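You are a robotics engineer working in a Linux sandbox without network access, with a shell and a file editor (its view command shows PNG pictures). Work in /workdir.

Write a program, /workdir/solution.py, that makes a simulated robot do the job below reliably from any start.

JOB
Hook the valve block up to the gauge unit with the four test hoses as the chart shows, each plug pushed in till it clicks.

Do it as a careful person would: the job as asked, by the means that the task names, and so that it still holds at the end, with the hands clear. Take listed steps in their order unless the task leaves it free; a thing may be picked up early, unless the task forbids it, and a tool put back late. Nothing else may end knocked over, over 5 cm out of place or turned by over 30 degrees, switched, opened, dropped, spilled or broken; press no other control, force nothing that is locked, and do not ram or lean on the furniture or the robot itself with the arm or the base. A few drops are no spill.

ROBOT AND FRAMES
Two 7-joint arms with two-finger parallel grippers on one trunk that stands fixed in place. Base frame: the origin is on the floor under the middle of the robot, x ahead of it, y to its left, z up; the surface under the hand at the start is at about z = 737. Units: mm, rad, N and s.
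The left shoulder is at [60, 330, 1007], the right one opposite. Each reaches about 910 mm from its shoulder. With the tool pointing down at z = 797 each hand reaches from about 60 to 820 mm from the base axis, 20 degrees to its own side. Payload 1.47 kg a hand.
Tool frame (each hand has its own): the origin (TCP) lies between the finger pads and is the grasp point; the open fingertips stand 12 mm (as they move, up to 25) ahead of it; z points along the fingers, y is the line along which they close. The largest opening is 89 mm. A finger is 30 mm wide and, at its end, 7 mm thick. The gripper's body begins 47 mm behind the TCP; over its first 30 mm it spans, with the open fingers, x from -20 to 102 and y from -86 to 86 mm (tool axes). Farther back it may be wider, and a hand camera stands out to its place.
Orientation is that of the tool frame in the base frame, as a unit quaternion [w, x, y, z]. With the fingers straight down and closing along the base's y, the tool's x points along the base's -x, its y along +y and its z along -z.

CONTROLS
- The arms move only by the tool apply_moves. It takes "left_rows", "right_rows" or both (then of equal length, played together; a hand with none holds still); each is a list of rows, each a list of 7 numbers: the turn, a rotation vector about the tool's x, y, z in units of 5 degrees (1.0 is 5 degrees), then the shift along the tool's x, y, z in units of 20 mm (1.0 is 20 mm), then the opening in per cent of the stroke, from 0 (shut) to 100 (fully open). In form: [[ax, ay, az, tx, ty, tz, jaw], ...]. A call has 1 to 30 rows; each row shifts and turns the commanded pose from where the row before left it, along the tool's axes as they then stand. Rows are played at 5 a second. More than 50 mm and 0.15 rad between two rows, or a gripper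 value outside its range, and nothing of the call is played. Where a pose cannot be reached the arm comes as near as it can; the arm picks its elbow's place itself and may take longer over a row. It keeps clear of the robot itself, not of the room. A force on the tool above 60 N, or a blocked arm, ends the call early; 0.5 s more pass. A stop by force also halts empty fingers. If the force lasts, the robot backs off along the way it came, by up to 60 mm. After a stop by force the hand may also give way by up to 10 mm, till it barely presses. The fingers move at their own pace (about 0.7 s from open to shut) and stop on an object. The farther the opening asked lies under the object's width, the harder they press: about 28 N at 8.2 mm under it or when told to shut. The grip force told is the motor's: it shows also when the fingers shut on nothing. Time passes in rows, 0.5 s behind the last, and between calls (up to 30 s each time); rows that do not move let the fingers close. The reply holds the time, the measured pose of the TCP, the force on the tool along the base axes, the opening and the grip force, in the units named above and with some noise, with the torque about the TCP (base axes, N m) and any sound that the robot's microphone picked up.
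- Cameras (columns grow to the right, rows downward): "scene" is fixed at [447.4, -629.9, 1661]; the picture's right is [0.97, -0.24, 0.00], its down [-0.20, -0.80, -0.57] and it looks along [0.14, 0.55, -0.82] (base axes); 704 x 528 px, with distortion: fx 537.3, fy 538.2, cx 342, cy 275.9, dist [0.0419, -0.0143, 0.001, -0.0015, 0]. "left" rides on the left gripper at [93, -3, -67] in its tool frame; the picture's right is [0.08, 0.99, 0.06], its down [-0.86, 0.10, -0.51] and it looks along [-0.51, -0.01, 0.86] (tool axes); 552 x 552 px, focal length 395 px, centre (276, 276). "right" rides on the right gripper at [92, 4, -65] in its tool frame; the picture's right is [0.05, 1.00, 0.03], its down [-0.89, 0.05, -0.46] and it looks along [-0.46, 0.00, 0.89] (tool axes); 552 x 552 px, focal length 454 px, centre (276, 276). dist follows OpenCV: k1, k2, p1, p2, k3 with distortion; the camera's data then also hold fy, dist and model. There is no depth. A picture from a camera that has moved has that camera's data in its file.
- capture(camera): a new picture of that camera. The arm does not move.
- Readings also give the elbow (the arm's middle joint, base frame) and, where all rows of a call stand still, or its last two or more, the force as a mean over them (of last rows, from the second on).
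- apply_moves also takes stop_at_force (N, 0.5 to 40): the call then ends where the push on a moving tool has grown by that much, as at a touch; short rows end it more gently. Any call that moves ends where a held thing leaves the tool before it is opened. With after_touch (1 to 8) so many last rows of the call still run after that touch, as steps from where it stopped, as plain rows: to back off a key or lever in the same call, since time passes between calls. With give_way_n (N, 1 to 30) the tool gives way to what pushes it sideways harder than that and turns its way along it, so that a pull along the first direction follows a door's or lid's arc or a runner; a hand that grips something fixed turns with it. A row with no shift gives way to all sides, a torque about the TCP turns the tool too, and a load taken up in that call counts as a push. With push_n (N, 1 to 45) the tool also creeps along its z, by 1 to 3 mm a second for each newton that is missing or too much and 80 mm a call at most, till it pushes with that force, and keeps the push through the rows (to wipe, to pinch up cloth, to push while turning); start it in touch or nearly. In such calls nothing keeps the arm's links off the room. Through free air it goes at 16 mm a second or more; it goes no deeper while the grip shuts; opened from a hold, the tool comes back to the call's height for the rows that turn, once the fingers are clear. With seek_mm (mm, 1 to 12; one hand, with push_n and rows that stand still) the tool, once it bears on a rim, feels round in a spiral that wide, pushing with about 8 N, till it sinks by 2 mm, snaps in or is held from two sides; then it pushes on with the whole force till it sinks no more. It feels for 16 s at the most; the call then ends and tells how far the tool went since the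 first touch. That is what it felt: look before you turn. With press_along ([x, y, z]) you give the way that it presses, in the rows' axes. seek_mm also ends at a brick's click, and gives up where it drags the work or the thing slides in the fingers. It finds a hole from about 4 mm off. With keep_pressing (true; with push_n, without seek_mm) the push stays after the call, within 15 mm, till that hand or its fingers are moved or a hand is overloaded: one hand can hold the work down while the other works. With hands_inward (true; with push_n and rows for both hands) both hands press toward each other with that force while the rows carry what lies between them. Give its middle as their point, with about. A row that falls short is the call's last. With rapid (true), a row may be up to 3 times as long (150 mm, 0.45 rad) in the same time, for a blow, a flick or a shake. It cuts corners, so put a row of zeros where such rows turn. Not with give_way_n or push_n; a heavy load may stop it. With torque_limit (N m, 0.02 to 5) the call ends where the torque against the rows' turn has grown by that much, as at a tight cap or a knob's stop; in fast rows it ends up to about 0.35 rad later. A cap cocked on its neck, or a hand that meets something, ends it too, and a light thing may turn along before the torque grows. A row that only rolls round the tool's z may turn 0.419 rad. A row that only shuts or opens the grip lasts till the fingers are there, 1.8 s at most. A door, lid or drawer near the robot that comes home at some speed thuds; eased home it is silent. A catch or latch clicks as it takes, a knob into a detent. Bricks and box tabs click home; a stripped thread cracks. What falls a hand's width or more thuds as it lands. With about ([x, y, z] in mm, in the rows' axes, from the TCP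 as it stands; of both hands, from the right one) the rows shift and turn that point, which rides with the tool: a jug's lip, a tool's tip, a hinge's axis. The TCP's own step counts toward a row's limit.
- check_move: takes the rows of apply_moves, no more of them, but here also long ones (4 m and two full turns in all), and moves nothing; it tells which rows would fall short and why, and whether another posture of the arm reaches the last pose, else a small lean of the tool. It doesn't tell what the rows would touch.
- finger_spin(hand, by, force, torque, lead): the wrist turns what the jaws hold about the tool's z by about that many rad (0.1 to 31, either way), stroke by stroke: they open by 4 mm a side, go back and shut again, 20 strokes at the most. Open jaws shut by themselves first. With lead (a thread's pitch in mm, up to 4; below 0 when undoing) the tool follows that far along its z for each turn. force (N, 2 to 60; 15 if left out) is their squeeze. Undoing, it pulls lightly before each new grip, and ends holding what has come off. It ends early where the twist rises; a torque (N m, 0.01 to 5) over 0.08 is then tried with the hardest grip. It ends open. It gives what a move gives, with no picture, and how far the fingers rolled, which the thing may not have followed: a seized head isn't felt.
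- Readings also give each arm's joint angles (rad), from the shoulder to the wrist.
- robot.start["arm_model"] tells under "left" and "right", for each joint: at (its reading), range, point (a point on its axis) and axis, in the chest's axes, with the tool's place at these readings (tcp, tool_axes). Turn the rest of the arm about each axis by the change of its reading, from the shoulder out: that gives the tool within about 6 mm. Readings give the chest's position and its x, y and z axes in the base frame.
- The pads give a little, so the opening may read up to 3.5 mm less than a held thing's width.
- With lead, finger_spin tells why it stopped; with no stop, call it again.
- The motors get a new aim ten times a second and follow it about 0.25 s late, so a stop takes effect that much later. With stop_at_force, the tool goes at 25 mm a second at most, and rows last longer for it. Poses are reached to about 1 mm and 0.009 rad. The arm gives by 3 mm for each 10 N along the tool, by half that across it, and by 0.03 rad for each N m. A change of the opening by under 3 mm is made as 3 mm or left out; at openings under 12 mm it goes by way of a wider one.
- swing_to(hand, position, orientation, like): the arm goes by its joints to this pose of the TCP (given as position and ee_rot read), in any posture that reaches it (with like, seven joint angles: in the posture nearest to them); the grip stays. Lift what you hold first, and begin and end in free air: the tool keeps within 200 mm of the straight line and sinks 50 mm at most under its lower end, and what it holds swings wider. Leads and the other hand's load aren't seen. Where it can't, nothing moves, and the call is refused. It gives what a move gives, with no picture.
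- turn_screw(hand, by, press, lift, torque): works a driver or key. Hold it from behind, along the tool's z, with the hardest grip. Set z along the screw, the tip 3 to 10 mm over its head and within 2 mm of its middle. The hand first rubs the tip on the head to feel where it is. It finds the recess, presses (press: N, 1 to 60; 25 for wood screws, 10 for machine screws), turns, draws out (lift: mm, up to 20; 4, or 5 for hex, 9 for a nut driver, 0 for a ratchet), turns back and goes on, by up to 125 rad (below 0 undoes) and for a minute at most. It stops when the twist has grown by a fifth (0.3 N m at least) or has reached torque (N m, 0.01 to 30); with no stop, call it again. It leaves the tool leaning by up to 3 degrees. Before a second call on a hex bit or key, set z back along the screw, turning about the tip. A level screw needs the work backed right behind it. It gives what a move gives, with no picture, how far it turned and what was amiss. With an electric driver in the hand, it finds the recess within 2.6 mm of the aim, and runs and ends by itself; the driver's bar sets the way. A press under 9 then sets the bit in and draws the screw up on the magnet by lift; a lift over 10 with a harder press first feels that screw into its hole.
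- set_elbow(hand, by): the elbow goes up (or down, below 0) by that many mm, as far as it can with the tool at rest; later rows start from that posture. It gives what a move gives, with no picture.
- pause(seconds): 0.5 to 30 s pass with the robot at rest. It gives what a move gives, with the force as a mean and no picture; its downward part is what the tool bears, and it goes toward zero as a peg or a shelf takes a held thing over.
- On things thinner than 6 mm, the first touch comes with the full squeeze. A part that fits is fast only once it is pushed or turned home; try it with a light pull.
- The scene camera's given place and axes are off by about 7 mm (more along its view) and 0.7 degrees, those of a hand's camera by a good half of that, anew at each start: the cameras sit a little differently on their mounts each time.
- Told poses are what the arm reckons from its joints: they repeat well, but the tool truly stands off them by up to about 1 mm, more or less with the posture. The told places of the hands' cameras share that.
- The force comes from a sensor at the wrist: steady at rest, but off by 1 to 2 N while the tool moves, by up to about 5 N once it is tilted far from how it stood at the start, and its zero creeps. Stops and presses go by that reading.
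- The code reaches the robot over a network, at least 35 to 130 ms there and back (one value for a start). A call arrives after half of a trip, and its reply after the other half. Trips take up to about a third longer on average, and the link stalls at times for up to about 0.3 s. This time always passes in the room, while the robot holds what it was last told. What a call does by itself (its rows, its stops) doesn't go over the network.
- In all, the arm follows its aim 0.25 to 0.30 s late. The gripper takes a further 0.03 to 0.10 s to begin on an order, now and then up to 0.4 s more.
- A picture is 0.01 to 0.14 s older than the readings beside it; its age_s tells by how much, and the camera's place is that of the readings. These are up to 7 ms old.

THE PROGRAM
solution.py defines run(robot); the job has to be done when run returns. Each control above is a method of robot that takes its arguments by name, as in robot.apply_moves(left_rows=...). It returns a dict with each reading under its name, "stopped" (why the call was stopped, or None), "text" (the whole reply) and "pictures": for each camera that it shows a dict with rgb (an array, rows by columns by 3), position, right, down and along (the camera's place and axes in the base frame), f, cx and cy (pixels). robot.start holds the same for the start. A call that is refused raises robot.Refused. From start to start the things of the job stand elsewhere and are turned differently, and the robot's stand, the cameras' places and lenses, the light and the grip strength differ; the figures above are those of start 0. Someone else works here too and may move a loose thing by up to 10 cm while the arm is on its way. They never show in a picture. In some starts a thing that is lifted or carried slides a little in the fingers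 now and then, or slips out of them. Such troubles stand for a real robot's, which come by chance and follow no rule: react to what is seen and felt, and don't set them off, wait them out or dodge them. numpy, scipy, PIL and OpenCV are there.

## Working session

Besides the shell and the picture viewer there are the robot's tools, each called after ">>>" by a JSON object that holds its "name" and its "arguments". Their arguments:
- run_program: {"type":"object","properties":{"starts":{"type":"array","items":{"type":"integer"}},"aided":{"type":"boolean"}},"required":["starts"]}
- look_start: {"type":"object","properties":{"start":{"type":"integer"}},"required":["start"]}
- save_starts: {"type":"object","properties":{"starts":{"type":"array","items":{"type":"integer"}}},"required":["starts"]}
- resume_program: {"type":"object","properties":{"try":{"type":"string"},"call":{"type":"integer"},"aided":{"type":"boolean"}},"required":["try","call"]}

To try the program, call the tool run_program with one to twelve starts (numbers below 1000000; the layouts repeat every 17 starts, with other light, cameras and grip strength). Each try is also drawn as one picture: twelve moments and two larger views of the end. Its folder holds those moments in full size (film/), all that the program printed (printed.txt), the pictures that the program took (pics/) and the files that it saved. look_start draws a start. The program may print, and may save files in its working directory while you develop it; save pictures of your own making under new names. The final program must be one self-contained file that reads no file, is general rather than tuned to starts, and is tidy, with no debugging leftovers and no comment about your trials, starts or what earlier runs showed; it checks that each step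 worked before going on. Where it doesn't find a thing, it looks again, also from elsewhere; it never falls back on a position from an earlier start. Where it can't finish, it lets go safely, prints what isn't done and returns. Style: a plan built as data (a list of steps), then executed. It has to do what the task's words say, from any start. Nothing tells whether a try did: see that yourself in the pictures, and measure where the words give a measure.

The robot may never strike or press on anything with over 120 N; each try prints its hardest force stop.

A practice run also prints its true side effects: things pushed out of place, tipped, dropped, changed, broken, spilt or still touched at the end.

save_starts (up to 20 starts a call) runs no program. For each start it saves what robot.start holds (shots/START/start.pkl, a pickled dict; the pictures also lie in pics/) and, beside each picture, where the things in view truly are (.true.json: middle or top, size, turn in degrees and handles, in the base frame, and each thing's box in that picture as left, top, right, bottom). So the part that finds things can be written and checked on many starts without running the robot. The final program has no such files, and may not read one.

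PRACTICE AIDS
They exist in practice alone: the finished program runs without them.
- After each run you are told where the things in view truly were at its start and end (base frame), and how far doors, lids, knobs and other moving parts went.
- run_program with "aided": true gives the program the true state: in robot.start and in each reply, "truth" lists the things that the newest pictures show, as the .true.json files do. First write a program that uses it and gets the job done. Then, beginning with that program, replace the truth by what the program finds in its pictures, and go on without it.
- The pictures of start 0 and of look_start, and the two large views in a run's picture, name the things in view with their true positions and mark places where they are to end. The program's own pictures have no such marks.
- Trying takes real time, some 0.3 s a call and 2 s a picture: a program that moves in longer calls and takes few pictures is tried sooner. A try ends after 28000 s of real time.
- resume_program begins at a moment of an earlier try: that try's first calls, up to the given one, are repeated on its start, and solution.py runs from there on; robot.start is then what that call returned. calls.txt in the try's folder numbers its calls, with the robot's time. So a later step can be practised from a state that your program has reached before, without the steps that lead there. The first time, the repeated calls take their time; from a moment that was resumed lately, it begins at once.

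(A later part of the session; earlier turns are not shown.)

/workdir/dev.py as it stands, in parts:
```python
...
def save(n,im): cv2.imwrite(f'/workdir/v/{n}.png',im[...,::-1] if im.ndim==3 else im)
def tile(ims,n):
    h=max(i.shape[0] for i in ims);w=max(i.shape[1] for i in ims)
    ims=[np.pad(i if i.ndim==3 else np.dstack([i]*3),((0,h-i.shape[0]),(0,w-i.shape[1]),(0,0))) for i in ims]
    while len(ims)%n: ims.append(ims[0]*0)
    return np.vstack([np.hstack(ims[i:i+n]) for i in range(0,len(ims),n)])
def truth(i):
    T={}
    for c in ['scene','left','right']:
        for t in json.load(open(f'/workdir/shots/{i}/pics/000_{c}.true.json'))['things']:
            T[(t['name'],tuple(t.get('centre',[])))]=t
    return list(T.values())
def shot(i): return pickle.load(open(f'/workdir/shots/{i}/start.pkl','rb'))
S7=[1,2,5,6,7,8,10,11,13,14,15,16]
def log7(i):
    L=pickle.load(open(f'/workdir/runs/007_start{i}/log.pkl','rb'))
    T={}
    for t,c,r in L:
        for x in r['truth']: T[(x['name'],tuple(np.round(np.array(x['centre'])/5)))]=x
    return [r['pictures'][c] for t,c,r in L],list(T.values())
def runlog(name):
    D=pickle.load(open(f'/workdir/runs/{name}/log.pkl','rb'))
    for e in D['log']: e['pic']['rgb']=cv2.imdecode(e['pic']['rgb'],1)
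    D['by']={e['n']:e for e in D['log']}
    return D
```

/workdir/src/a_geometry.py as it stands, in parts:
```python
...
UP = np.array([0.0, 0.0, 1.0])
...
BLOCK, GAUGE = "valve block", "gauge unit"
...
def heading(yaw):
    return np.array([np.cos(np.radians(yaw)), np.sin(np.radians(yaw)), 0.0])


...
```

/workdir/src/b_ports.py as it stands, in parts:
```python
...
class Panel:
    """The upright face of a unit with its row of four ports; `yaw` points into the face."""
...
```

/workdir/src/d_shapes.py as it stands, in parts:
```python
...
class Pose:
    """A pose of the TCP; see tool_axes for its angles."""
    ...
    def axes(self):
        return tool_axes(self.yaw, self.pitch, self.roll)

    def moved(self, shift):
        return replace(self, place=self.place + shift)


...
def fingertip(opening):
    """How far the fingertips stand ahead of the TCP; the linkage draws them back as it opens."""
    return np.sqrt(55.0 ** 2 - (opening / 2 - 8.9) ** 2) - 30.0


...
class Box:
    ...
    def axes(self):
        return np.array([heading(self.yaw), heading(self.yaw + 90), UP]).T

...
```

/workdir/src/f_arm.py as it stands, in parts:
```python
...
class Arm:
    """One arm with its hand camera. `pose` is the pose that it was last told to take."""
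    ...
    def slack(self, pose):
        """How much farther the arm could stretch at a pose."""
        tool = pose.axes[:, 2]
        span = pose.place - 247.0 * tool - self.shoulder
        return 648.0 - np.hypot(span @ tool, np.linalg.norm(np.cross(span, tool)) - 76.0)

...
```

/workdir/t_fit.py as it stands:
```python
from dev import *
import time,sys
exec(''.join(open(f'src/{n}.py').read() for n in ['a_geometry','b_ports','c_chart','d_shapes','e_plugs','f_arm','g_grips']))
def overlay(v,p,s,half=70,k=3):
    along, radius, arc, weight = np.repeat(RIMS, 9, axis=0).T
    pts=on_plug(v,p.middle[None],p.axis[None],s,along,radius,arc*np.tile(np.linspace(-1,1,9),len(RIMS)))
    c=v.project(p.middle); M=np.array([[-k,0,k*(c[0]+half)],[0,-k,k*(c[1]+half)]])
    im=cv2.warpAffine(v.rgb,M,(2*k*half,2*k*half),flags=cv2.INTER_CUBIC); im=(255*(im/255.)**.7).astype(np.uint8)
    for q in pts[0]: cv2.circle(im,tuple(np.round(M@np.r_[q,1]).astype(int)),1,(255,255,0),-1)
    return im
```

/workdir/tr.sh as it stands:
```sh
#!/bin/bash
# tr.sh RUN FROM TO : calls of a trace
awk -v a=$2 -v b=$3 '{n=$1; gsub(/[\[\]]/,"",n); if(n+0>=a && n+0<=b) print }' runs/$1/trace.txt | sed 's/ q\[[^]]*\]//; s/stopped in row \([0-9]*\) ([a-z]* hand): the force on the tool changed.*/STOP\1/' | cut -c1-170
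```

```bash
cd /workdir; for s in 6 2 7; do echo "== $s"; grep '^\[' runs/013_start$s/trace.txt | grep 'connect\|follow_gauge\|push\|steady\|!!' | cut -c1-125 | head -42; done; python3 -c "
from dev import *
for s in (6,2,7):
    D=runlog(f'013_start{s}'); last=None
    for e in D['log']:
        for t in e['truth']:
            if t['name']=='gauge unit' and (last is None or np.abs(np.array(t['centre'])-last).max()>1):
                last=t['centre']; print(e['n'],t['centre'],t['yaw'],end=' | ')
    print()
"
```

```text
== 6
[36] >> connect (# blue valve block 3)
[60] == push (True 12.26)
[62] >> connect (# white valve block 2)
[86] == push (True 11.21)
[88] >> connect (# green valve block 1)
[112] == push (True 12.17)
[114] >> connect (# red valve block 0)
[154] == push (True 13.20)
[156] >> connect (# white gauge unit 0)
[175] == steady_gauge (Pose([780.8  66.  912.5] [105. -62.   0.]) Pose([764.8 125.7 957. ] [105. -62.   0.]))
[187] == push (True 13.19)
[193] >> connect (# red gauge unit 1)
[210] == steady_gauge (Pose([781.8  62.8 914.1] [105. -55.   0.]) Pose([767.  118.1 958.6] [105. -55.   0.]))
[221] == push (True 12.86)
[227] >> connect (# blue gauge unit 3)
[244] == steady_gauge (Pose([786.7 -64.5 912.5] [105. -62.   0.]) Pose([770.7  -4.8 957. ] [105. -62.   0.]))
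[256] == push (True 11.51)
[262] >> connect (# green gauge unit 2)
[279] == steady_gauge (Pose([784.2  -8.5 912.6] [105. -62.   0.]) Pose([768.2  51.2 957.1] [105. -62.   0.]))
[286] == push (False 1.30)
[298] == push (True 10.88)
[313] >> connect (# blue gauge unit 3)
[324] !! take StepFailed('the right hand fell short of its aim (None)')
[324] !! connect StepFailed('the right hand fell short of its aim (None)')
[328] >> connect (# blue gauge unit 3)
[361] !! find_gauge StepFailed('the gauge unit was not found')
[361] !! connect StepFailed('the gauge unit was not found')
[363] >> connect (# blue gauge unit 3)
[379] !! find_gauge StepFailed('the gauge unit was not found')
[379] !! connect StepFailed('the gauge unit was not found')
[389] >> connect (# red gauge unit 1)
[399] !! connect StepFailed('no loose red plug was found')
[401] >> connect (# red gauge unit 1)
[411] !! connect StepFailed('no loose red plug was found')
[413] >> connect (# red gauge unit 1)
[423] !! connect StepFailed('no loose red plug was found')
[425] >> connect (# blue gauge unit 3)
[441] !! find_gauge StepFailed('the gauge unit was not found')
[441] !! connect StepFailed('the gauge unit was not found')
[443] >> connect (# blue gauge unit 3)
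[459] !! find_gauge StepFailed('the gauge unit was not found')
[459] !! connect StepFailed('the gauge unit was not found')
== 2
[36] >> connect (# blue valve block 3)
[61] == push (True 13.01)
[63] >> connect (# white valve block 2)
[119] == push (True 13.52)
[121] >> connect (# red valve block 0)
[146] == push (True 12.52)
[148] >> connect (# green valve block 1)
[160] !! in_hand StepFailed('the plug slipped out of the fingers')
[160] !! insert StepFailed('the plug slipped out of the fingers')
[160] !! connect StepFailed('the plug slipped out of the fingers')
[164] >> connect (# green valve block 1)
[174] !! insert StepFailed('the left hand fell short of its aim (stopped in row 8 (left hand): the held thing left the tool; 
[174] !! connect StepFailed('the left hand fell short of its aim (stopped in row 8 (left hand): the held thing left the tool;
[177] >> connect (# green valve block 1)
[201] == push (True 12.58)
[203] >> connect (# white gauge unit 0)
[222] == steady_gauge (Pose([755.2  -7.1 917.7] [ 95. -62.   0.]) Pose([749.9  54.5 960.1] [ 95. -62.   0.]))
[235] == push (True 16.35)
[241] >> connect (# red gauge unit 1)
[253] !! in_hand StepFailed('the plug slipped out of the fingers')
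[253] !! insert StepFailed('the plug slipped out of the fingers')
[253] !! connect StepFailed('the plug slipped out of the fingers')
[256] >> connect (# red gauge unit 1)
[272] == steady_gauge (Pose([747.7   6.7 920.9] [ 95. -45.   0.]) Pose([743.4  56.  963.4] [ 95. -45.   0.]))
[284] == push (False 16.61)
[312] == steady_gauge (Pose([744.6   8.2 921. ] [ 95. -45.   0.]) Pose([740.3  57.5 963.4] [ 95. -45.   0.]))
[325] == push (True 14.84)
[331] >> connect (# green gauge unit 2)
[348] == steady_gauge (Pose([766.9 -60.1 919.5] [105. -55.   0.]) Pose([752.   -4.7 961.9] [105. -55.   0.]))
[358] == push (True 12.19)
[364] >> connect (# blue gauge unit 3)
[376] !! follow_gauge StepFailed("the gauge unit's ports are not where they were")
[376] !! insert StepFailed("the gauge unit's ports are not where they were")
[376] !! connect StepFailed("the gauge unit's ports are not where they were")
[381] >> connect (# blue gauge unit 3)
[395] !! find_gauge StepFailed('the gauge unit was not found')
[395] !! connect StepFailed('the gauge unit was not found')
[397] >> connect (# blue gauge unit 3)
[411] !! find_gauge StepFailed('the gauge unit was not found')
[411] !! connect StepFailed('the gauge unit was not found')
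[421] >> connect (# blue gauge unit 3)
[435] !! find_gauge StepFailed('the gauge unit was not found')
== 7
[40] >> connect (# blue valve block 3)
[66] == push (True 13.93)
[68] >> connect (# white valve block 2)
[94] == push (True 12.48)
[96] >> connect (# green valve block 1)
[122] == push (True 13.39)
[124] >> connect (# red valve block 0)
[151] == push (True 13.62)
[153] >> connect (# green gauge unit 2)
[172] == steady_gauge (Pose([749.5 -86.8 918.5] [ 95. -62.   0.]) Pose([744.2 -25.2 946.2] [ 95. -62.   0.]))
[186] == push (False 16.47)
[214] == steady_gauge (Pose([749.7 -87.2 918.5] [105. -62.   0.]) Pose([733.7 -27.5 946.2] [105. -62.   0.]))
[226] == push (False 15.65)
[254] == steady_gauge (Pose([753.2 -88.5 920.2] [105. -55.   0.]) Pose([738.4 -33.1 948.3] [105. -55.   0.]))
[268] == push (False 17.64)
[296] == steady_gauge (Pose([756.4 -84.5 918.6] [105. -62.   0.]) Pose([740.4 -24.8 946.2] [105. -62.   0.]))
[309] == push (False 15.68)
[320] !! connect StepFailed('the plug did not go in')
[322] >> connect (# green gauge unit 2)
[338] == steady_gauge (Pose([759.6 -84.3 918.5] [105. -62.   0.]) Pose([743.6 -24.6 946.2] [105. -62.   0.]))
[350] == push (False 15.62)
[378] == steady_gauge (Pose([763.4 -83.2 918.5] [105. -62.   0.]) Pose([747.4 -23.5 946.2] [105. -62.   0.]))
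[386] == push (False 2.28)
[401] == push (False 17.38)
[429] == steady_gauge (Pose([768.1 -84.7 920.2] [105. -55.   0.]) Pose([753.2 -29.4 948.3] [105. -55.   0.]))
[442] == push (False 17.53)
[470] == steady_gauge (Pose([770.9 -83.2 919.7] [105. -55.   0.]) Pose([756.  -27.9 947.9] [105. -55.   0.]))
[484] == push (False 18.34)
[495] !! connect StepFailed('the plug did not go in')
[498] >> connect (# green gauge unit 2)
[514] == steady_gauge (Pose([773.4 -82.8 919.9] [105. -55.   0.]) Pose([758.5 -27.4 948.1] [105. -55.   0.]))
[528] == push (False 17.15)
[556] == steady_gauge (Pose([774.7 -82.1 919.9] [105. -55.   0.]) Pose([759.8 -26.7 948. ] [105. -55.   0.]))
[571] == push (False 15.64)
[614] == steady_gauge (Pose([773.1 -84.4 920. ] [105. -55.   0.]) Pose([758.3 -29.  948.1] [105. -55.   0.]))
[628] == push (False 17.16)
[639] !! connect StepFailed('the plug did not go in')
[642] >> connect (# white gauge unit 0)
[658] == steady_gauge (Pose([754.8 -22.4 918.4] [ 95. -62.   0.]) Pose([749.4  39.2 946.1] [ 95. -62.   0.]))
[673] == push (True 17.65)
[679] >> connect (# blue gauge unit 3)
[696] == steady_gauge (Pose([ 794.6 -141.7  918.4] [125. -62.   0.]) Pose([759.2 -91.1 946.1] [125. -62.   0.]))
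4 [771.0, -79.0, 810.0] -87.0 | 330 [769.0, -79.0, 810.0] -88.0 | 347 [674.0, -118.0, 810.0] -106.0 | 
4 [762.0, -137.0, 814.0] -77.0 | 244 [760.0, -134.0, 814.0] -76.0 | 285 [770.0, -133.0, 814.0] -74.0 | 298 [766.0, -132.0, 814.0] -73.0 | 334 [769.0, -132.0, 814.0] -72.0 | 
4 [736.0, -146.0, 808.0] -82.0 | 187 [741.0, -145.0, 808.0] -81.0 | 200 [739.0, -146.0, 808.0] -81.0 | 227 [743.0, -145.0, 808.0] -80.0 | 269 [749.0, -144.0, 808.0] -78.0 | 310 [754.0, -144.0, 808.0] -76.0 | 351 [758.0, -144.0, 808.0] -75.0 | 402 [764.0, -142.0, 808.0] -73.0 | 443 [770.0, -141.0, 808.0] -71.0 | 456 [768.0, -141.0, 808.0] -71.0 | 485 [775.0, -139.0, 808.0] -69.0 | 500 [771.0, -141.0, 808.0] -70.0 | 529 [777.0, -139.0, 808.0] -68.0 | 542 [773.0, -140.0, 808.0] -69.0 | 572 [776.0, -139.0, 808.0] -68.0 | 585 [771.0, -142.0, 808.0] -69.0 | 629 [776.0, -141.0, 808.0] -68.0 | 644 [773.0, -142.0, 808.0] -69.0 | 682 [776.0, -141.0, 808.0] -70.0 | 719 [778.0, -140.0, 808.0] -69.0 | 777 [773.0, -142.0, 808.0] -71.0 | 793 [761.0, -157.0, 808.0] -67.0 | 808 [747.0, -173.0, 808.0] -63.0 | 824 [749.0, -172.0, 808.0] -63.0 | 
```

View /workdir/runs/013_start6/film.png

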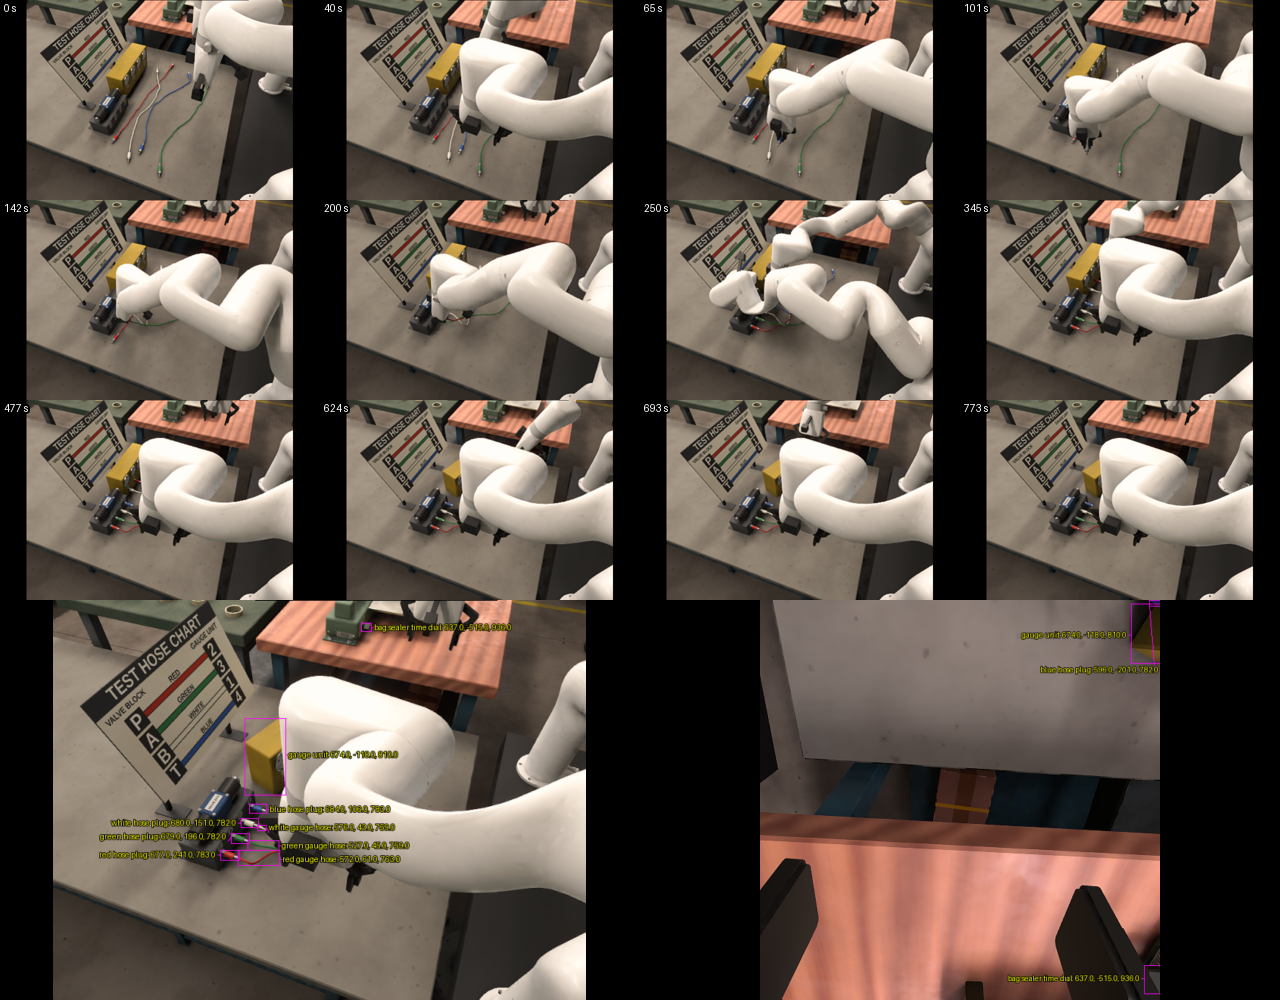

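```bash
cd /workdir
./tr.sh 013_start7 169 188 | cut -c1-100; ./tr.sh 013_start7 55 66 | cut -c1-80;  ./tr.sh 013_start2 270 284 | cut -c1-80; grep -h 'seated?' runs/013_start6/trace.txt | head -8
```

```text
  169 check every row is in reach
  170 t234 apply l n16 [751.6, -87.1, 919.2] F[0.5, -0.1, -0.1] w0.0
  171 t236 apply l n8 [751.5, -86.2, 908.2] F[0.2, 0.0, 0.7] w0.0 STOP7
  172 t238 apply l n9 [751.2, -85.4, 907.3] F[-2.1, 3.0, 32.4] w0.0
[172] == steady_gauge (Pose([749.5 -86.8 918.5] [ 95. -62.   0.]) Pose([744.2 -25.2 946.2] [ 95. -62
  173 pic right
[173] == in_hand Plug(green [-2.7 -0.  20.7] ax[-99.  -0.  15.] s0.79)
[173] == sighted Panel([ 687.7 -152.4  776.6] y7.6 s1.055)
[173] == sits_well True
  174 t240 apply r n4 [648.8, -196.0, 797.7] F[-0.2, -0.2, -0.6] w14.7
  175 t242 apply r n1 [649.1, -196.0, 797.4] F[-0.4, 0.0, -0.7] w14.7
  176 t242 apply r n1 [652.1, -195.0, 797.2] F[-0.6, -0.1, -0.3] w14.7
  177 t243 apply r n1 [654.1, -194.7, 797.2] F[-1.0, -0.5, -0.5] w14.7
  178 t244 apply r n1 [655.8, -194.7, 796.5] F[-5.2, -1.2, 1.1] w14.7
  179 t245 apply r n1 [657.1, -194.4, 796.5] F[-7.7, -1.2, 0.9] w14.7
  180 t246 apply r n1 [659.7, -194.2, 797.0] F[-7.0, -1.2, -1.3] w14.7
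  181 t247 apply r n1 [660.6, -194.2, 797.2] F[-12.6, -2.3, 1.3] w14.7
  182 t248 apply r n1 [662.9, -194.3, 797.0] F[-12.4, -2.2, 0.4] w14.7
  183 t248 apply r n1 [664.8, -194.4, 797.2] F[-14.7, -2.4, 1.8] w14.7
  184 t249 apply r n1 [667.0, -194.3, 797.5] F[-15.9, -2.8, 1.1] w14.7
  185 t250 apply r n1 [669.1, -194.5, 797.5] F[-16.0, -3.1, -0.2] w14.7
  186 t251 apply r n1 [669.1, -194.5, 797.4] F[1.1, -0.1, -1.9] w14.7
[186] == push (False 16.47)
[186] == enter_port (False Plug(green [-2.7 -0.  20.7] ax[-99.  -0.  15.] s0.79))
  187 pic right
[187] == in_hand Plug(green [-2.6  0.1 20.6] ax[-99.  -1.  14.] s0.70)
  188 t253 apply r n7 [643.3, -197.6, 797.3] F[-0.2, -0.6, 0.0] w14.7
  55 t79 apply l n1 [650.7, 84.0, 796.9] F[-0.2, -0.3, -0.6] w14.7
  56 t80 apply l n1 [653.5, 84.5, 796.6] F[-0.2, 0.0, 0.1] w14.7
  57 t80 apply l n1 [655.9, 84.7, 796.3] F[-3.0, 0.2, 0.6] w14.7
  58 t81 apply l n1 [656.8, 84.8, 796.4] F[-5.6, 0.2, 0.6] w14.7
  59 t82 apply l n1 [659.1, 85.1, 796.8] F[-7.1, 0.3, 0.1] w14.7
  60 t83 apply l n1 [660.9, 85.2, 797.1] F[-10.0, 0.4, 1.1] w14.7
  61 t84 apply l n1 [661.5, 85.5, 797.0] F[-13.3, 0.5, 1.8] w14.7
  62 t85 apply l n1 [662.4, 85.3, 797.2] F[-17.1, 0.8, 2.7] w14.7
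  63 t85 apply l n1 [663.2, 85.4, 797.5] F[-20.7, 1.0, 2.6] w14.7
  64 t86 apply l n1 [664.7, 85.6, 797.8] F[-20.2, 0.1, 0.3] w14.7
  65 t87 apply l n1 [667.3, 85.7, 797.6] F[-22.1, 0.2, 0.0] w14.7 heard: snap
  66 t88 apply l n1 [667.3, 85.7, 797.6] F[-2.9, 0.3, -0.7] w14.7
[66] == push (True 13.93)
[66] == enter_port (True Plug(blue [-3.8 -0.3 20.5] ax[-99.  -0.  15.] s0.82))
  270 t393 apply l n15 [747.7, 6.0, 920.5] F[0.0, 0.1, 0.3] w0.0
  271 t395 apply l n8 [747.6, 5.9, 910.5] F[-0.1, 0.2, 1.0] w0.0 STOP7
  272 t397 apply l n8 [746.9, 6.5, 910.3] F[-4.6, 5.9, 31.9] w0.0
[272] == steady_gauge (Pose([747.7   6.7 920.9] [ 95. -45.   0.]) Pose([743.4  5
  273 pic right
[273] == in_hand Plug(red [-4.7  0.7 21.5] ax[-99.  -0.  15.] s0.85)
[273] == sighted Panel([ 718.  -144.3  785.9] y13.6 s0.953)
[273] == sits_well True
  274 t400 apply r n4 [669.2, -121.6, 806.4] F[0.0, -0.4, -1.0] w13.3
  275 t400 apply r n1 [671.7, -121.1, 805.6] F[-0.1, -0.4, -1.2] w13.3
  276 t401 apply r n1 [673.6, -120.2, 806.1] F[-2.5, -0.4, -0.4] w13.3
  277 t402 apply r n1 [673.9, -119.9, 806.5] F[-9.2, -2.8, 1.6] w13.3
  278 t403 apply r n1 [676.6, -119.5, 806.7] F[-9.2, -2.4, 0.3] w13.3
  279 t403 apply r n1 [679.0, -118.7, 807.0] F[-8.5, -2.8, -0.5] w13.3
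  280 t404 apply r n1 [680.9, -118.5, 807.0] F[-11.4, -3.4, 0.4] w13.3
  281 t405 apply r n1 [682.9, -118.9, 807.1] F[-12.0, -4.6, -0.1] w13.3
  282 t406 apply r n1 [686.2, -118.9, 807.4] F[-12.1, -5.0, -0.4] w13.3
  283 t406 apply r n1 [688.6, -119.2, 807.2] F[-12.3, -4.7, -0.9] w13.3
  284 t407 apply r n1 [688.6, -119.3, 807.2] F[-2.7, -1.0, 0.3] w13.3
[284] == push (False 16.61)
[284] == enter_port (False Plug(red [-4.7  0.7 21.5] ax[-99.  -0.  15.] s0.85))
[306] == seated? Plug(red [707.5 -49.  782.5] ax[100.   4.  -0.] s1.00) [ 0.8 -0.8  0. ]
[306] == seated? Plug(green [ 709.6 -115.6  782.5] ax[100.   3.  -0.] s0.95) [0.1 0.  0. ]
[306] == seated? Plug(blue [ 715.6 -177.2  782.6] ax[100.   6.   0.] s0.19) [3.2 5.9 0.1]
[306] == seated? Plug(white [705.5  18.2 782.5] ax[100.   5.  -0.] s0.97) [ 1.7 -1.1 -0. ]
[311] == seated? Plug(red [667.6 241.6 781.5] ax[100.   5.  -0.] s1.00) [ 1.7 -0.3  0. ]
[311] == seated? Plug(green [669.9 196.1 781.5] ax[100.   5.  -0.] s0.96) [ 1.8 -1.1  0. ]
[311] == seated? Plug(blue [674.2 106.7 781.5] ax[100.   5.  -0.] s0.98) [ 1.7 -1.1  0.1]
[311] == seated? Plug(white [671.5 152.  781.5] ax[100.   6.  -1.] s0.87) [ 1.2 -0.5  0. ]
```

```bash
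cd /workdir && ./tr.sh 013_start2 152 160 | cut -c1-150; ./tr.sh 013_start2 168 174 | cut -c1-150;  ./tr.sh 013_start2 246 253 | cut -c1-150; grep -h '== take\|== in_hand' runs/013_start2/trace.txt | cut -c1-80 | head -24
```

```text
  152 t214 apply l n6 [432.4, 258.5, 964.2] F[0.0, -0.2, 0.3] w88.7
  153 pic left
[153] == examine (Plug(green [429.1 235.1 752. ] ax[-62.  79.  -0.] s0.92) #153)
  154 check every row is in reach
[154] == choose_grip Grip(Pose([434.4 228.3 772.2] [128.   9.   0.]) w26 b0 DIRECT c0)
  155 t218 apply l n15 [434.0, 228.4, 794.0] F[-0.3, -0.1, -0.1] w26.9
  156 t221 apply l n11 [434.2, 228.1, 772.9] F[-0.1, -0.1, 0.4] w26.9 STOP11
  157 t222 apply l n3 [434.1, 228.0, 773.2] F[-0.6, -0.5, 0.8] w13.3
  158 t224 apply l n5 [433.7, 228.3, 842.8] F[-0.3, 0.1, -0.3] w0.0 stopped in row 5 (left hand): the held thing left the tool; the commanded pose is 
[158] == take Plug(green [-5.2 -0.  22.3] ax[-99.  -0.  16.] s0.00)
  159 t228 apply l n17 [617.2, 159.4, 896.9] F[-0.2, -0.1, 0.1] w0.0
  160 pic left
[160] !! in_hand StepFailed('the plug slipped out of the fingers')
[160] !! insert StepFailed('the plug slipped out of the fingers')
[160] !! connect StepFailed('the plug slipped out of the fingers')
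  168 pic left
[168] == examine (Plug(green [418.9 229.2 752. ] ax[-81.  59.  -0.] s0.93) #168)
  169 check every row is in reach
[169] == choose_grip Grip(Pose([425.9 224.2 772.2] [143.9   9.    0. ]) w26 b0 DIRECT c0)
  170 t244 apply l n17 [425.0, 223.3, 794.3] F[-0.1, 0.0, 0.0] w26.5
  171 t247 apply l n11 [424.8, 223.2, 773.0] F[-0.2, 0.2, 0.1] w26.5 STOP11
  172 t248 apply l n3 [424.9, 223.1, 773.2] F[-0.1, 0.1, 0.7] w13.3
  173 t250 apply l n5 [424.9, 223.1, 842.9] F[0.0, -0.1, -0.4] w13.3
[173] == take Plug(green [-5.  -0.  22.3] ax[-99.  -0.  16.] s0.00)
  174 t252 apply l n19 [500.4, 197.6, 863.6] F[-0.1, 0.0, -0.2] w0.0 heard: thud stopped in row 8 (left hand): the held thing left the tool; the comma
[174] !! insert StepFailed('the left hand fell short of its aim (stopped in row 8 (left hand): the held thing left the tool; the commanded pose is now
[174] !! connect StepFailed('the left hand fell short of its aim (stopped in row 8 (left hand): the held thing left the tool; the commanded pose is no
  246 pic right
[246] == examine (Plug(red [ 571.2 -229.6  752. ] ax[ 59. -81.   0.] s1.00) #246)
  247 check every row is in reach
[247] == choose_grip Grip(Pose([ 566.2 -222.6  772.2] [-54.   9.   0.]) w26 b0 DIRECT c0)
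  248 t356 apply r n15 [565.7, -222.4, 794.1] F[0.2, -0.6, -0.8] w26.9
  249 t359 apply r n11 [566.1, -222.0, 772.9] F[0.0, -0.8, -0.4] w26.9 STOP11
  250 t360 apply r n3 [566.1, -221.9, 773.0] F[0.2, -0.4, -0.3] w13.3
  251 t361 apply r n5 [565.7, -222.8, 842.9] F[0.0, -0.7, -0.6] w0.0 stopped in row 5 (right hand): the held thing left the tool; the commanded pose i
[251] == take Plug(red [-5.9 -0.  22.2] ax[-99.   0.  15.] s0.00)
  252 t364 apply r n10 [639.8, -129.6, 896.4] F[0.2, -0.4, -0.9] w0.0
  253 pic right
[253] !! in_hand StepFailed('the plug slipped out of the fingers')
[253] !! insert StepFailed('the plug slipped out of the fingers')
[253] !! connect StepFailed('the plug slipped out of the fingers')
[45] == take Plug(blue [-4.5 -0.  22.8] ax[-99.  -0.  16.] s0.00)
[47] == in_hand Plug(blue [-4.9 -0.3 22.2] ax[-99.   1.  15.] s0.84)
[49] == in_hand Plug(blue [-4.9  0.1 22.4] ax[-99.   1.  14.] s0.83)
[73] == take Plug(white [-46.2   0.   19.3] ax[-100.    0.   -1.] s0.00)
[88] == take Plug(white [19.7 -0.  16.1] ax[-88.   0.  47.] s0.00)
[103] == take Plug(white [-5.2  0.  22.5] ax[-99.   0.  16.] s0.00)
[105] == in_hand Plug(white [-6.  -0.2 20.8] ax[-99.   1.  14.] s0.77)
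[107] == in_hand Plug(white [-6.1 -0.  20.7] ax[-99.   0.  14.] s0.78)
[131] == take Plug(red [-4.7  0.  22.1] ax[-99.   0.  16.] s0.00)
[133] == in_hand Plug(red [-5.  -0.3 21.6] ax[-99.  -0.  14.] s0.88)
[135] == in_hand Plug(red [-4.7 -0.1 21.4] ax[-99.   0.  14.] s0.85)
[158] == take Plug(green [-5.2 -0.  22.3] ax[-99.  -0.  16.] s0.00)
[173] == take Plug(green [-5.  -0.  22.3] ax[-99.  -0.  16.] s0.00)
[186] == take Plug(green [-5.7  0.  22.4] ax[-99.  -0.  16.] s0.00)
[188] == in_hand Plug(green [-6.  -0.1 21.7] ax[-99.   0.  14.] s0.84)
[190] == in_hand Plug(green [-6.  -0.1 21.7] ax[-99.   1.  16.] s0.83)
[215] == take Plug(white [-6.3  0.  22.5] ax[-99.   0.  15.] s0.00)
[217] == in_hand Plug(white [-6.5 -0.2 22.1] ax[-99.  -1.  15.] s0.82)
[223] == in_hand Plug(white [-7.2  0.  21.9] ax[-99.  -1.  13.] s0.81)
[251] == take Plug(red [-5.9 -0.  22.2] ax[-99.   0.  15.] s0.00)
[265] == take Plug(red [-4.6 -0.  21.9] ax[-99.  -0.  16.] s0.00)
[267] == in_hand Plug(red [-4.7 -0.1 22. ] ax[-99.  -0.  15.] s0.86)
[273] == in_hand Plug(red [-4.7  0.7 21.5] ax[-99.  -0.  15.] s0.85)
[285] == in_hand Plug(red [-4.5 -0.2 21.9] ax[-99.  -2.  16.] s0.85)
```

```bash
cd /workdir && python3 -c "
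from dev import *
for s,ns in ((7,(173,187,227)),(2,(273,285)),(6,(288,))):
    D=runlog(f'013_start{s}')
    for n in ns:
        r=D['by'][n]['reading']; print(s,n,r['left_position'],r['left_force'],r['left_ft_torque'],r['right_force'])
print(r['text'][-300:])
D7=runlog('013_start7');D2=runlog('013_start2')
save('a',tile([x['pic']['rgb'][::-1,::-1] for x in (D['by'][306],D2['by'][376],D2['by'][153])],3))
"; ./tr.sh 013_start7 188 192 | cut -c1-100;  ./tr.sh 013_start6 174 190 | cut -c1-100
```

```text
7 173 [420.1, 329.9, 1044.0] [0.5, 0.0, 0.0] [-0.02, 0.06, 0.0] [-0.3, -0.3, 0.0]
7 187 [754.8, -84.3, 907.5] [4.3, 0.9, 32.2] [-0.43, -0.01, 0.08] [1.1, -0.1, -1.9]
7 227 [752.7, -85.2, 907.4] [2.7, 1.3, 30.8] [-0.47, -0.1, 0.07] [0.2, 1.5, -1.2]
2 273 [419.7, 329.9, 1128.5] [-0.1, 0.1, 0.0] [-0.02, -0.02, 0.01] [-0.1, -0.5, -1.2]
2 285 [750.0, 6.8, 910.2] [1.7, 3.8, 31.3] [-0.13, 0.05, 0.14] [-2.7, -1.0, 0.3]
6 288 [783.2, -8.2, 901.5] [-4.4, 4.0, 31.9] [0.14, 0.13, 0.05] [-0.7, 0.2, -0.1]
force: 22.9
right_joint angles: [-0.051, 0.771, 0.518, 1.506, -0.534, 0.862, -2.531]
right_elbow: [297.9, -316.2, 1185.1]
right joints allow a turn about the tool's z of: [6.283, -0.698]
chest position: [-0.9, 0.1, 1007.1]
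chest axes: [[1.0, 0.0, 0.0009], [0.0, 1.0, -0.0002], [-0.0009, 0.0002, 1.0]]
  188 t253 apply r n7 [643.3, -197.6, 797.3] F[-0.2, -0.6, 0.0] w14.7
  189 t255 apply l n3 [740.6, -29.5, 918.2] F[0.3, 0.2, -0.6] w0.0
  190 t257 apply l n1 [741.0, -27.5, 918.0] F[0.5, 0.4, -0.7] w0.0
  191 t260 apply l n13 [420.3, 326.0, 1034.3] F[0.3, -0.1, -0.1] w88.8
  192 t261 swing l n0 [419.6, 330.0, 1043.9] F[-0.1, 0.1, -0.4] w88.8
[192] == insert False
[192] == free_place Pose([ 437.3 -208.1  758.2] [-90.   9.   0.])
[192] >> lay_down (# right Pose([ 437.3 -208.1  758.2] [-90.   9.   0.]) Grip(Pose([ 405.7 -212.1  7
  174 t247 apply l n8 [781.2, 65.7, 901.8] F[-0.3, -1.8, 3.1] w0.0 STOP7
  175 t250 apply l n9 [780.5, 66.2, 901.4] F[-4.3, 2.5, 31.7] w0.0
[175] == steady_gauge (Pose([780.8  66.  912.5] [105. -62.   0.]) Pose([764.8 125.7 957. ] [105. -62
  176 pic right
[176] == in_hand Plug(white [-5.9  0.3 21.6] ax[-98.  -1.  18.] s0.80)
[176] == sighted Panel([727.9 -81.4 782.9] y2.4 s0.938)
[176] == sits_well True
  177 t252 apply r n3 [680.3, 18.3, 803.5] F[-0.4, -0.1, -0.1] w12.8
  178 t253 apply r n1 [681.2, 17.5, 802.7] F[-0.5, -0.1, -0.1] w12.8
  179 t254 apply r n1 [683.3, 17.5, 802.6] F[-0.4, 0.0, 0.1] w12.8
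  180 t255 apply r n1 [685.9, 17.5, 802.8] F[-1.1, 0.6, -0.4] w12.8
  181 t256 apply r n1 [687.7, 18.3, 802.8] F[-4.7, -0.6, 0.1] w12.8
  182 t256 apply r n1 [690.0, 18.3, 802.9] F[-4.9, -0.6, 0.1] w12.8
  183 t257 apply r n1 [691.3, 18.3, 802.7] F[-9.8, -2.4, 1.5] w12.8
  184 t258 apply r n1 [692.3, 18.4, 802.7] F[-13.1, -3.5, 2.1] w12.8
  185 t259 apply r n1 [693.6, 18.4, 803.2] F[-13.2, -2.4, 1.2] w12.8
  186 t260 apply r n1 [696.4, 18.5, 803.2] F[-13.3, -1.6, 0.0] w12.8 heard: snap
  187 t260 apply r n1 [696.5, 18.8, 803.1] F[-0.4, 0.1, -0.4] w12.8
[187] == push (True 13.19)
[187] == enter_port (True Plug(white [-5.9  0.3 21.6] ax[-98.  -1.  18.] s0.80))
  188 t262 apply r n3 [696.1, 18.8, 802.5] F[-0.7, 0.2, 0.2] w28.1
  189 t264 apply r n6 [646.1, 16.7, 872.7] F[-0.5, 0.1, 0.0] w28.1
  190 t265 apply l n3 [762.0, 124.2, 931.0] F[-0.1, -1.6, 2.2] w0.0
```

View /workdir/v/a.png

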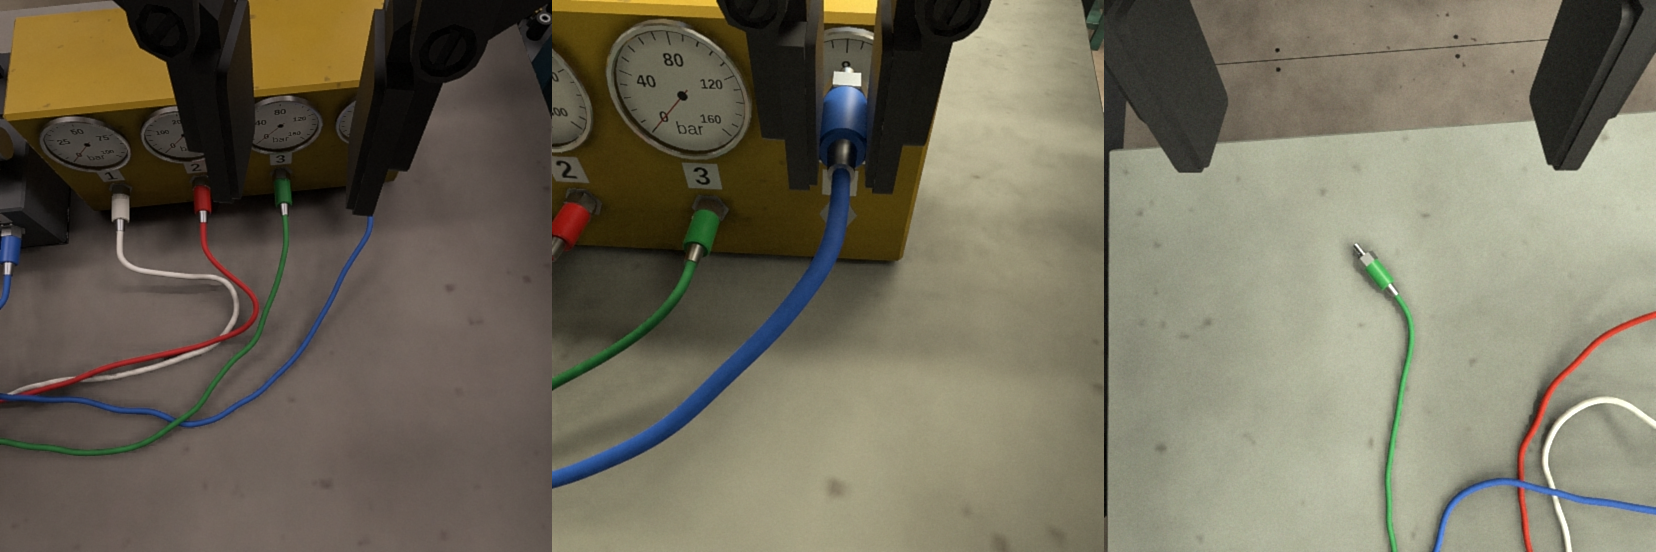

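```bash
cd /workdir
cat > t_reach.py <<'EOF'
from t_fit import *
G={}
for i in range(17):
    T=[t for t in truth(i) if t['name']=='gauge unit'] or ([t for t in log7(i)[1] if t['name']=='gauge unit'] if i in S7 else [])
    if T: G[i]=T[0]
class R: pass
def arms(i):
    r=R(); r.start=shot(i); return Arm(r,'left'),Arm(r,'right')
def panel_of(t):
    s=max(t['size'])/300; yaw=t['yaw']+90
    return Panel(GAUGE,np.array(t['centre'])-45.5*s*heading(yaw)+(43-71.5)*s*UP,yaw,s)
if __name__=='__main__':
  for i,t in G.items():
    L,_=arms(i); p=panel_of(t); best={}
    for lean in (62,70,78):
      for a in range(-60,150,10):
        for yaw in range(110,160,5):
            pose=Pose(p.middle+p.scale*(14*p.inward+a*p.rightward+100*UP),yaw,-lean); pose=pose.moved(-pose.axes@[-15,0,fingertip(0)])
            if L.slack(pose)>8: best[lean]=(a,yaw)
    print(i,p.middle,round(p.yaw),round(p.scale,2),best)
  print(shot(0)['arm_model']['left'])
EOF
python3 t_reach.py
```

```text
1 [ 669.29 -282.5   790.08] -3 1.05 {62: (40, 145), 70: (50, 145), 78: (50, 155)}
2 [ 719.74 -146.76  786.83] 13 0.95 {62: (110, 150), 70: (110, 155), 78: (120, 155)}
3 [ 701.4  -217.06  780.26] 11 1.04 {62: (60, 150), 70: (70, 150), 78: (70, 155)}
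5 [ 700.79 -176.67  779.84] 7 1.02 {62: (100, 150), 70: (110, 150), 78: (110, 155)}
6 [728.44 -81.23 783.3 ] 3 0.94 {62: (140, 155), 70: (140, 155), 78: (140, 155)}
7 [ 688.54 -152.67  777.98] 8 1.05 {62: (130, 145), 70: (130, 155), 78: (130, 155)}
8 [ 700.45 -196.19  780.84] -1 1.02 {62: (90, 155), 70: (100, 155), 78: (100, 155)}
9 [ 706.32 -219.    784.5 ] 0 1.07 {62: (60, 150), 70: (70, 150), 78: (70, 155)}
10 [ 694.26 -196.6   791.36] -9 1.04 {62: (120, 140), 70: (120, 155), 78: (130, 150)}
11 [ 660.11 -155.87  790.78] -13 0.99 {62: (140, 155), 70: (140, 155), 78: (140, 155)}
13 [ 697.24 -172.75  782.21] 1 0.94 {62: (130, 145), 70: (130, 155), 78: (140, 155)}
14 [ 695.28 -180.88  779.32] -6 1.08 {62: (120, 145), 70: (130, 145), 78: (130, 155)}
15 [ 680.27 -254.98  777.32] -13 1.08 {62: (70, 140), 70: (70, 150), 78: (80, 150)}
16 [ 728.01 -175.11  784.46] 5 1.04 {62: (80, 145), 70: (80, 155), 78: (80, 155)}
{'at': [0.90111, -0.33528, -0.2447, 1.93976, -0.07994, 1.52734, -2.46755], 'range': [[-3.05433, 3.05433], [-2.02458, 2.05949], [-3.05433, 3.05433], [-0.05236, 3.15905], [-3.05433, 3.05433], [-1.65806, 3.10669], [-3.05433, 3.05433]], 'point': [[60.0, 330.0, 0.0], [60.0, 330.0, 0.0], [0.2, 405.6, 276.7], [40.0, 375.8, 293.4], [314.0, 165.2, 356.0], [314.0, 165.2, 356.0], [373.4, 117.8, 259.0]], 'axis': [[0.0, 0.0, -1.0], [0.7841, 0.6207, 0.0], [0.2042, -0.258, -0.9443], [0.6188, 0.7815, -0.0797], [-0.7812, 0.6229, 0.0428], [0.6234, 0.7819, 0.0], [-0.0005, 0.0003, 1.0]], 'slides': [False, False, False, False, False, False, False], 'tcp': [373.5, 117.8, 109.2], 'tool_axes': [[-1.0, -0.001, -0.0005], [-0.001, 1.0, -0.0003], [0.0005, -0.0003, -1.0]]}
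```

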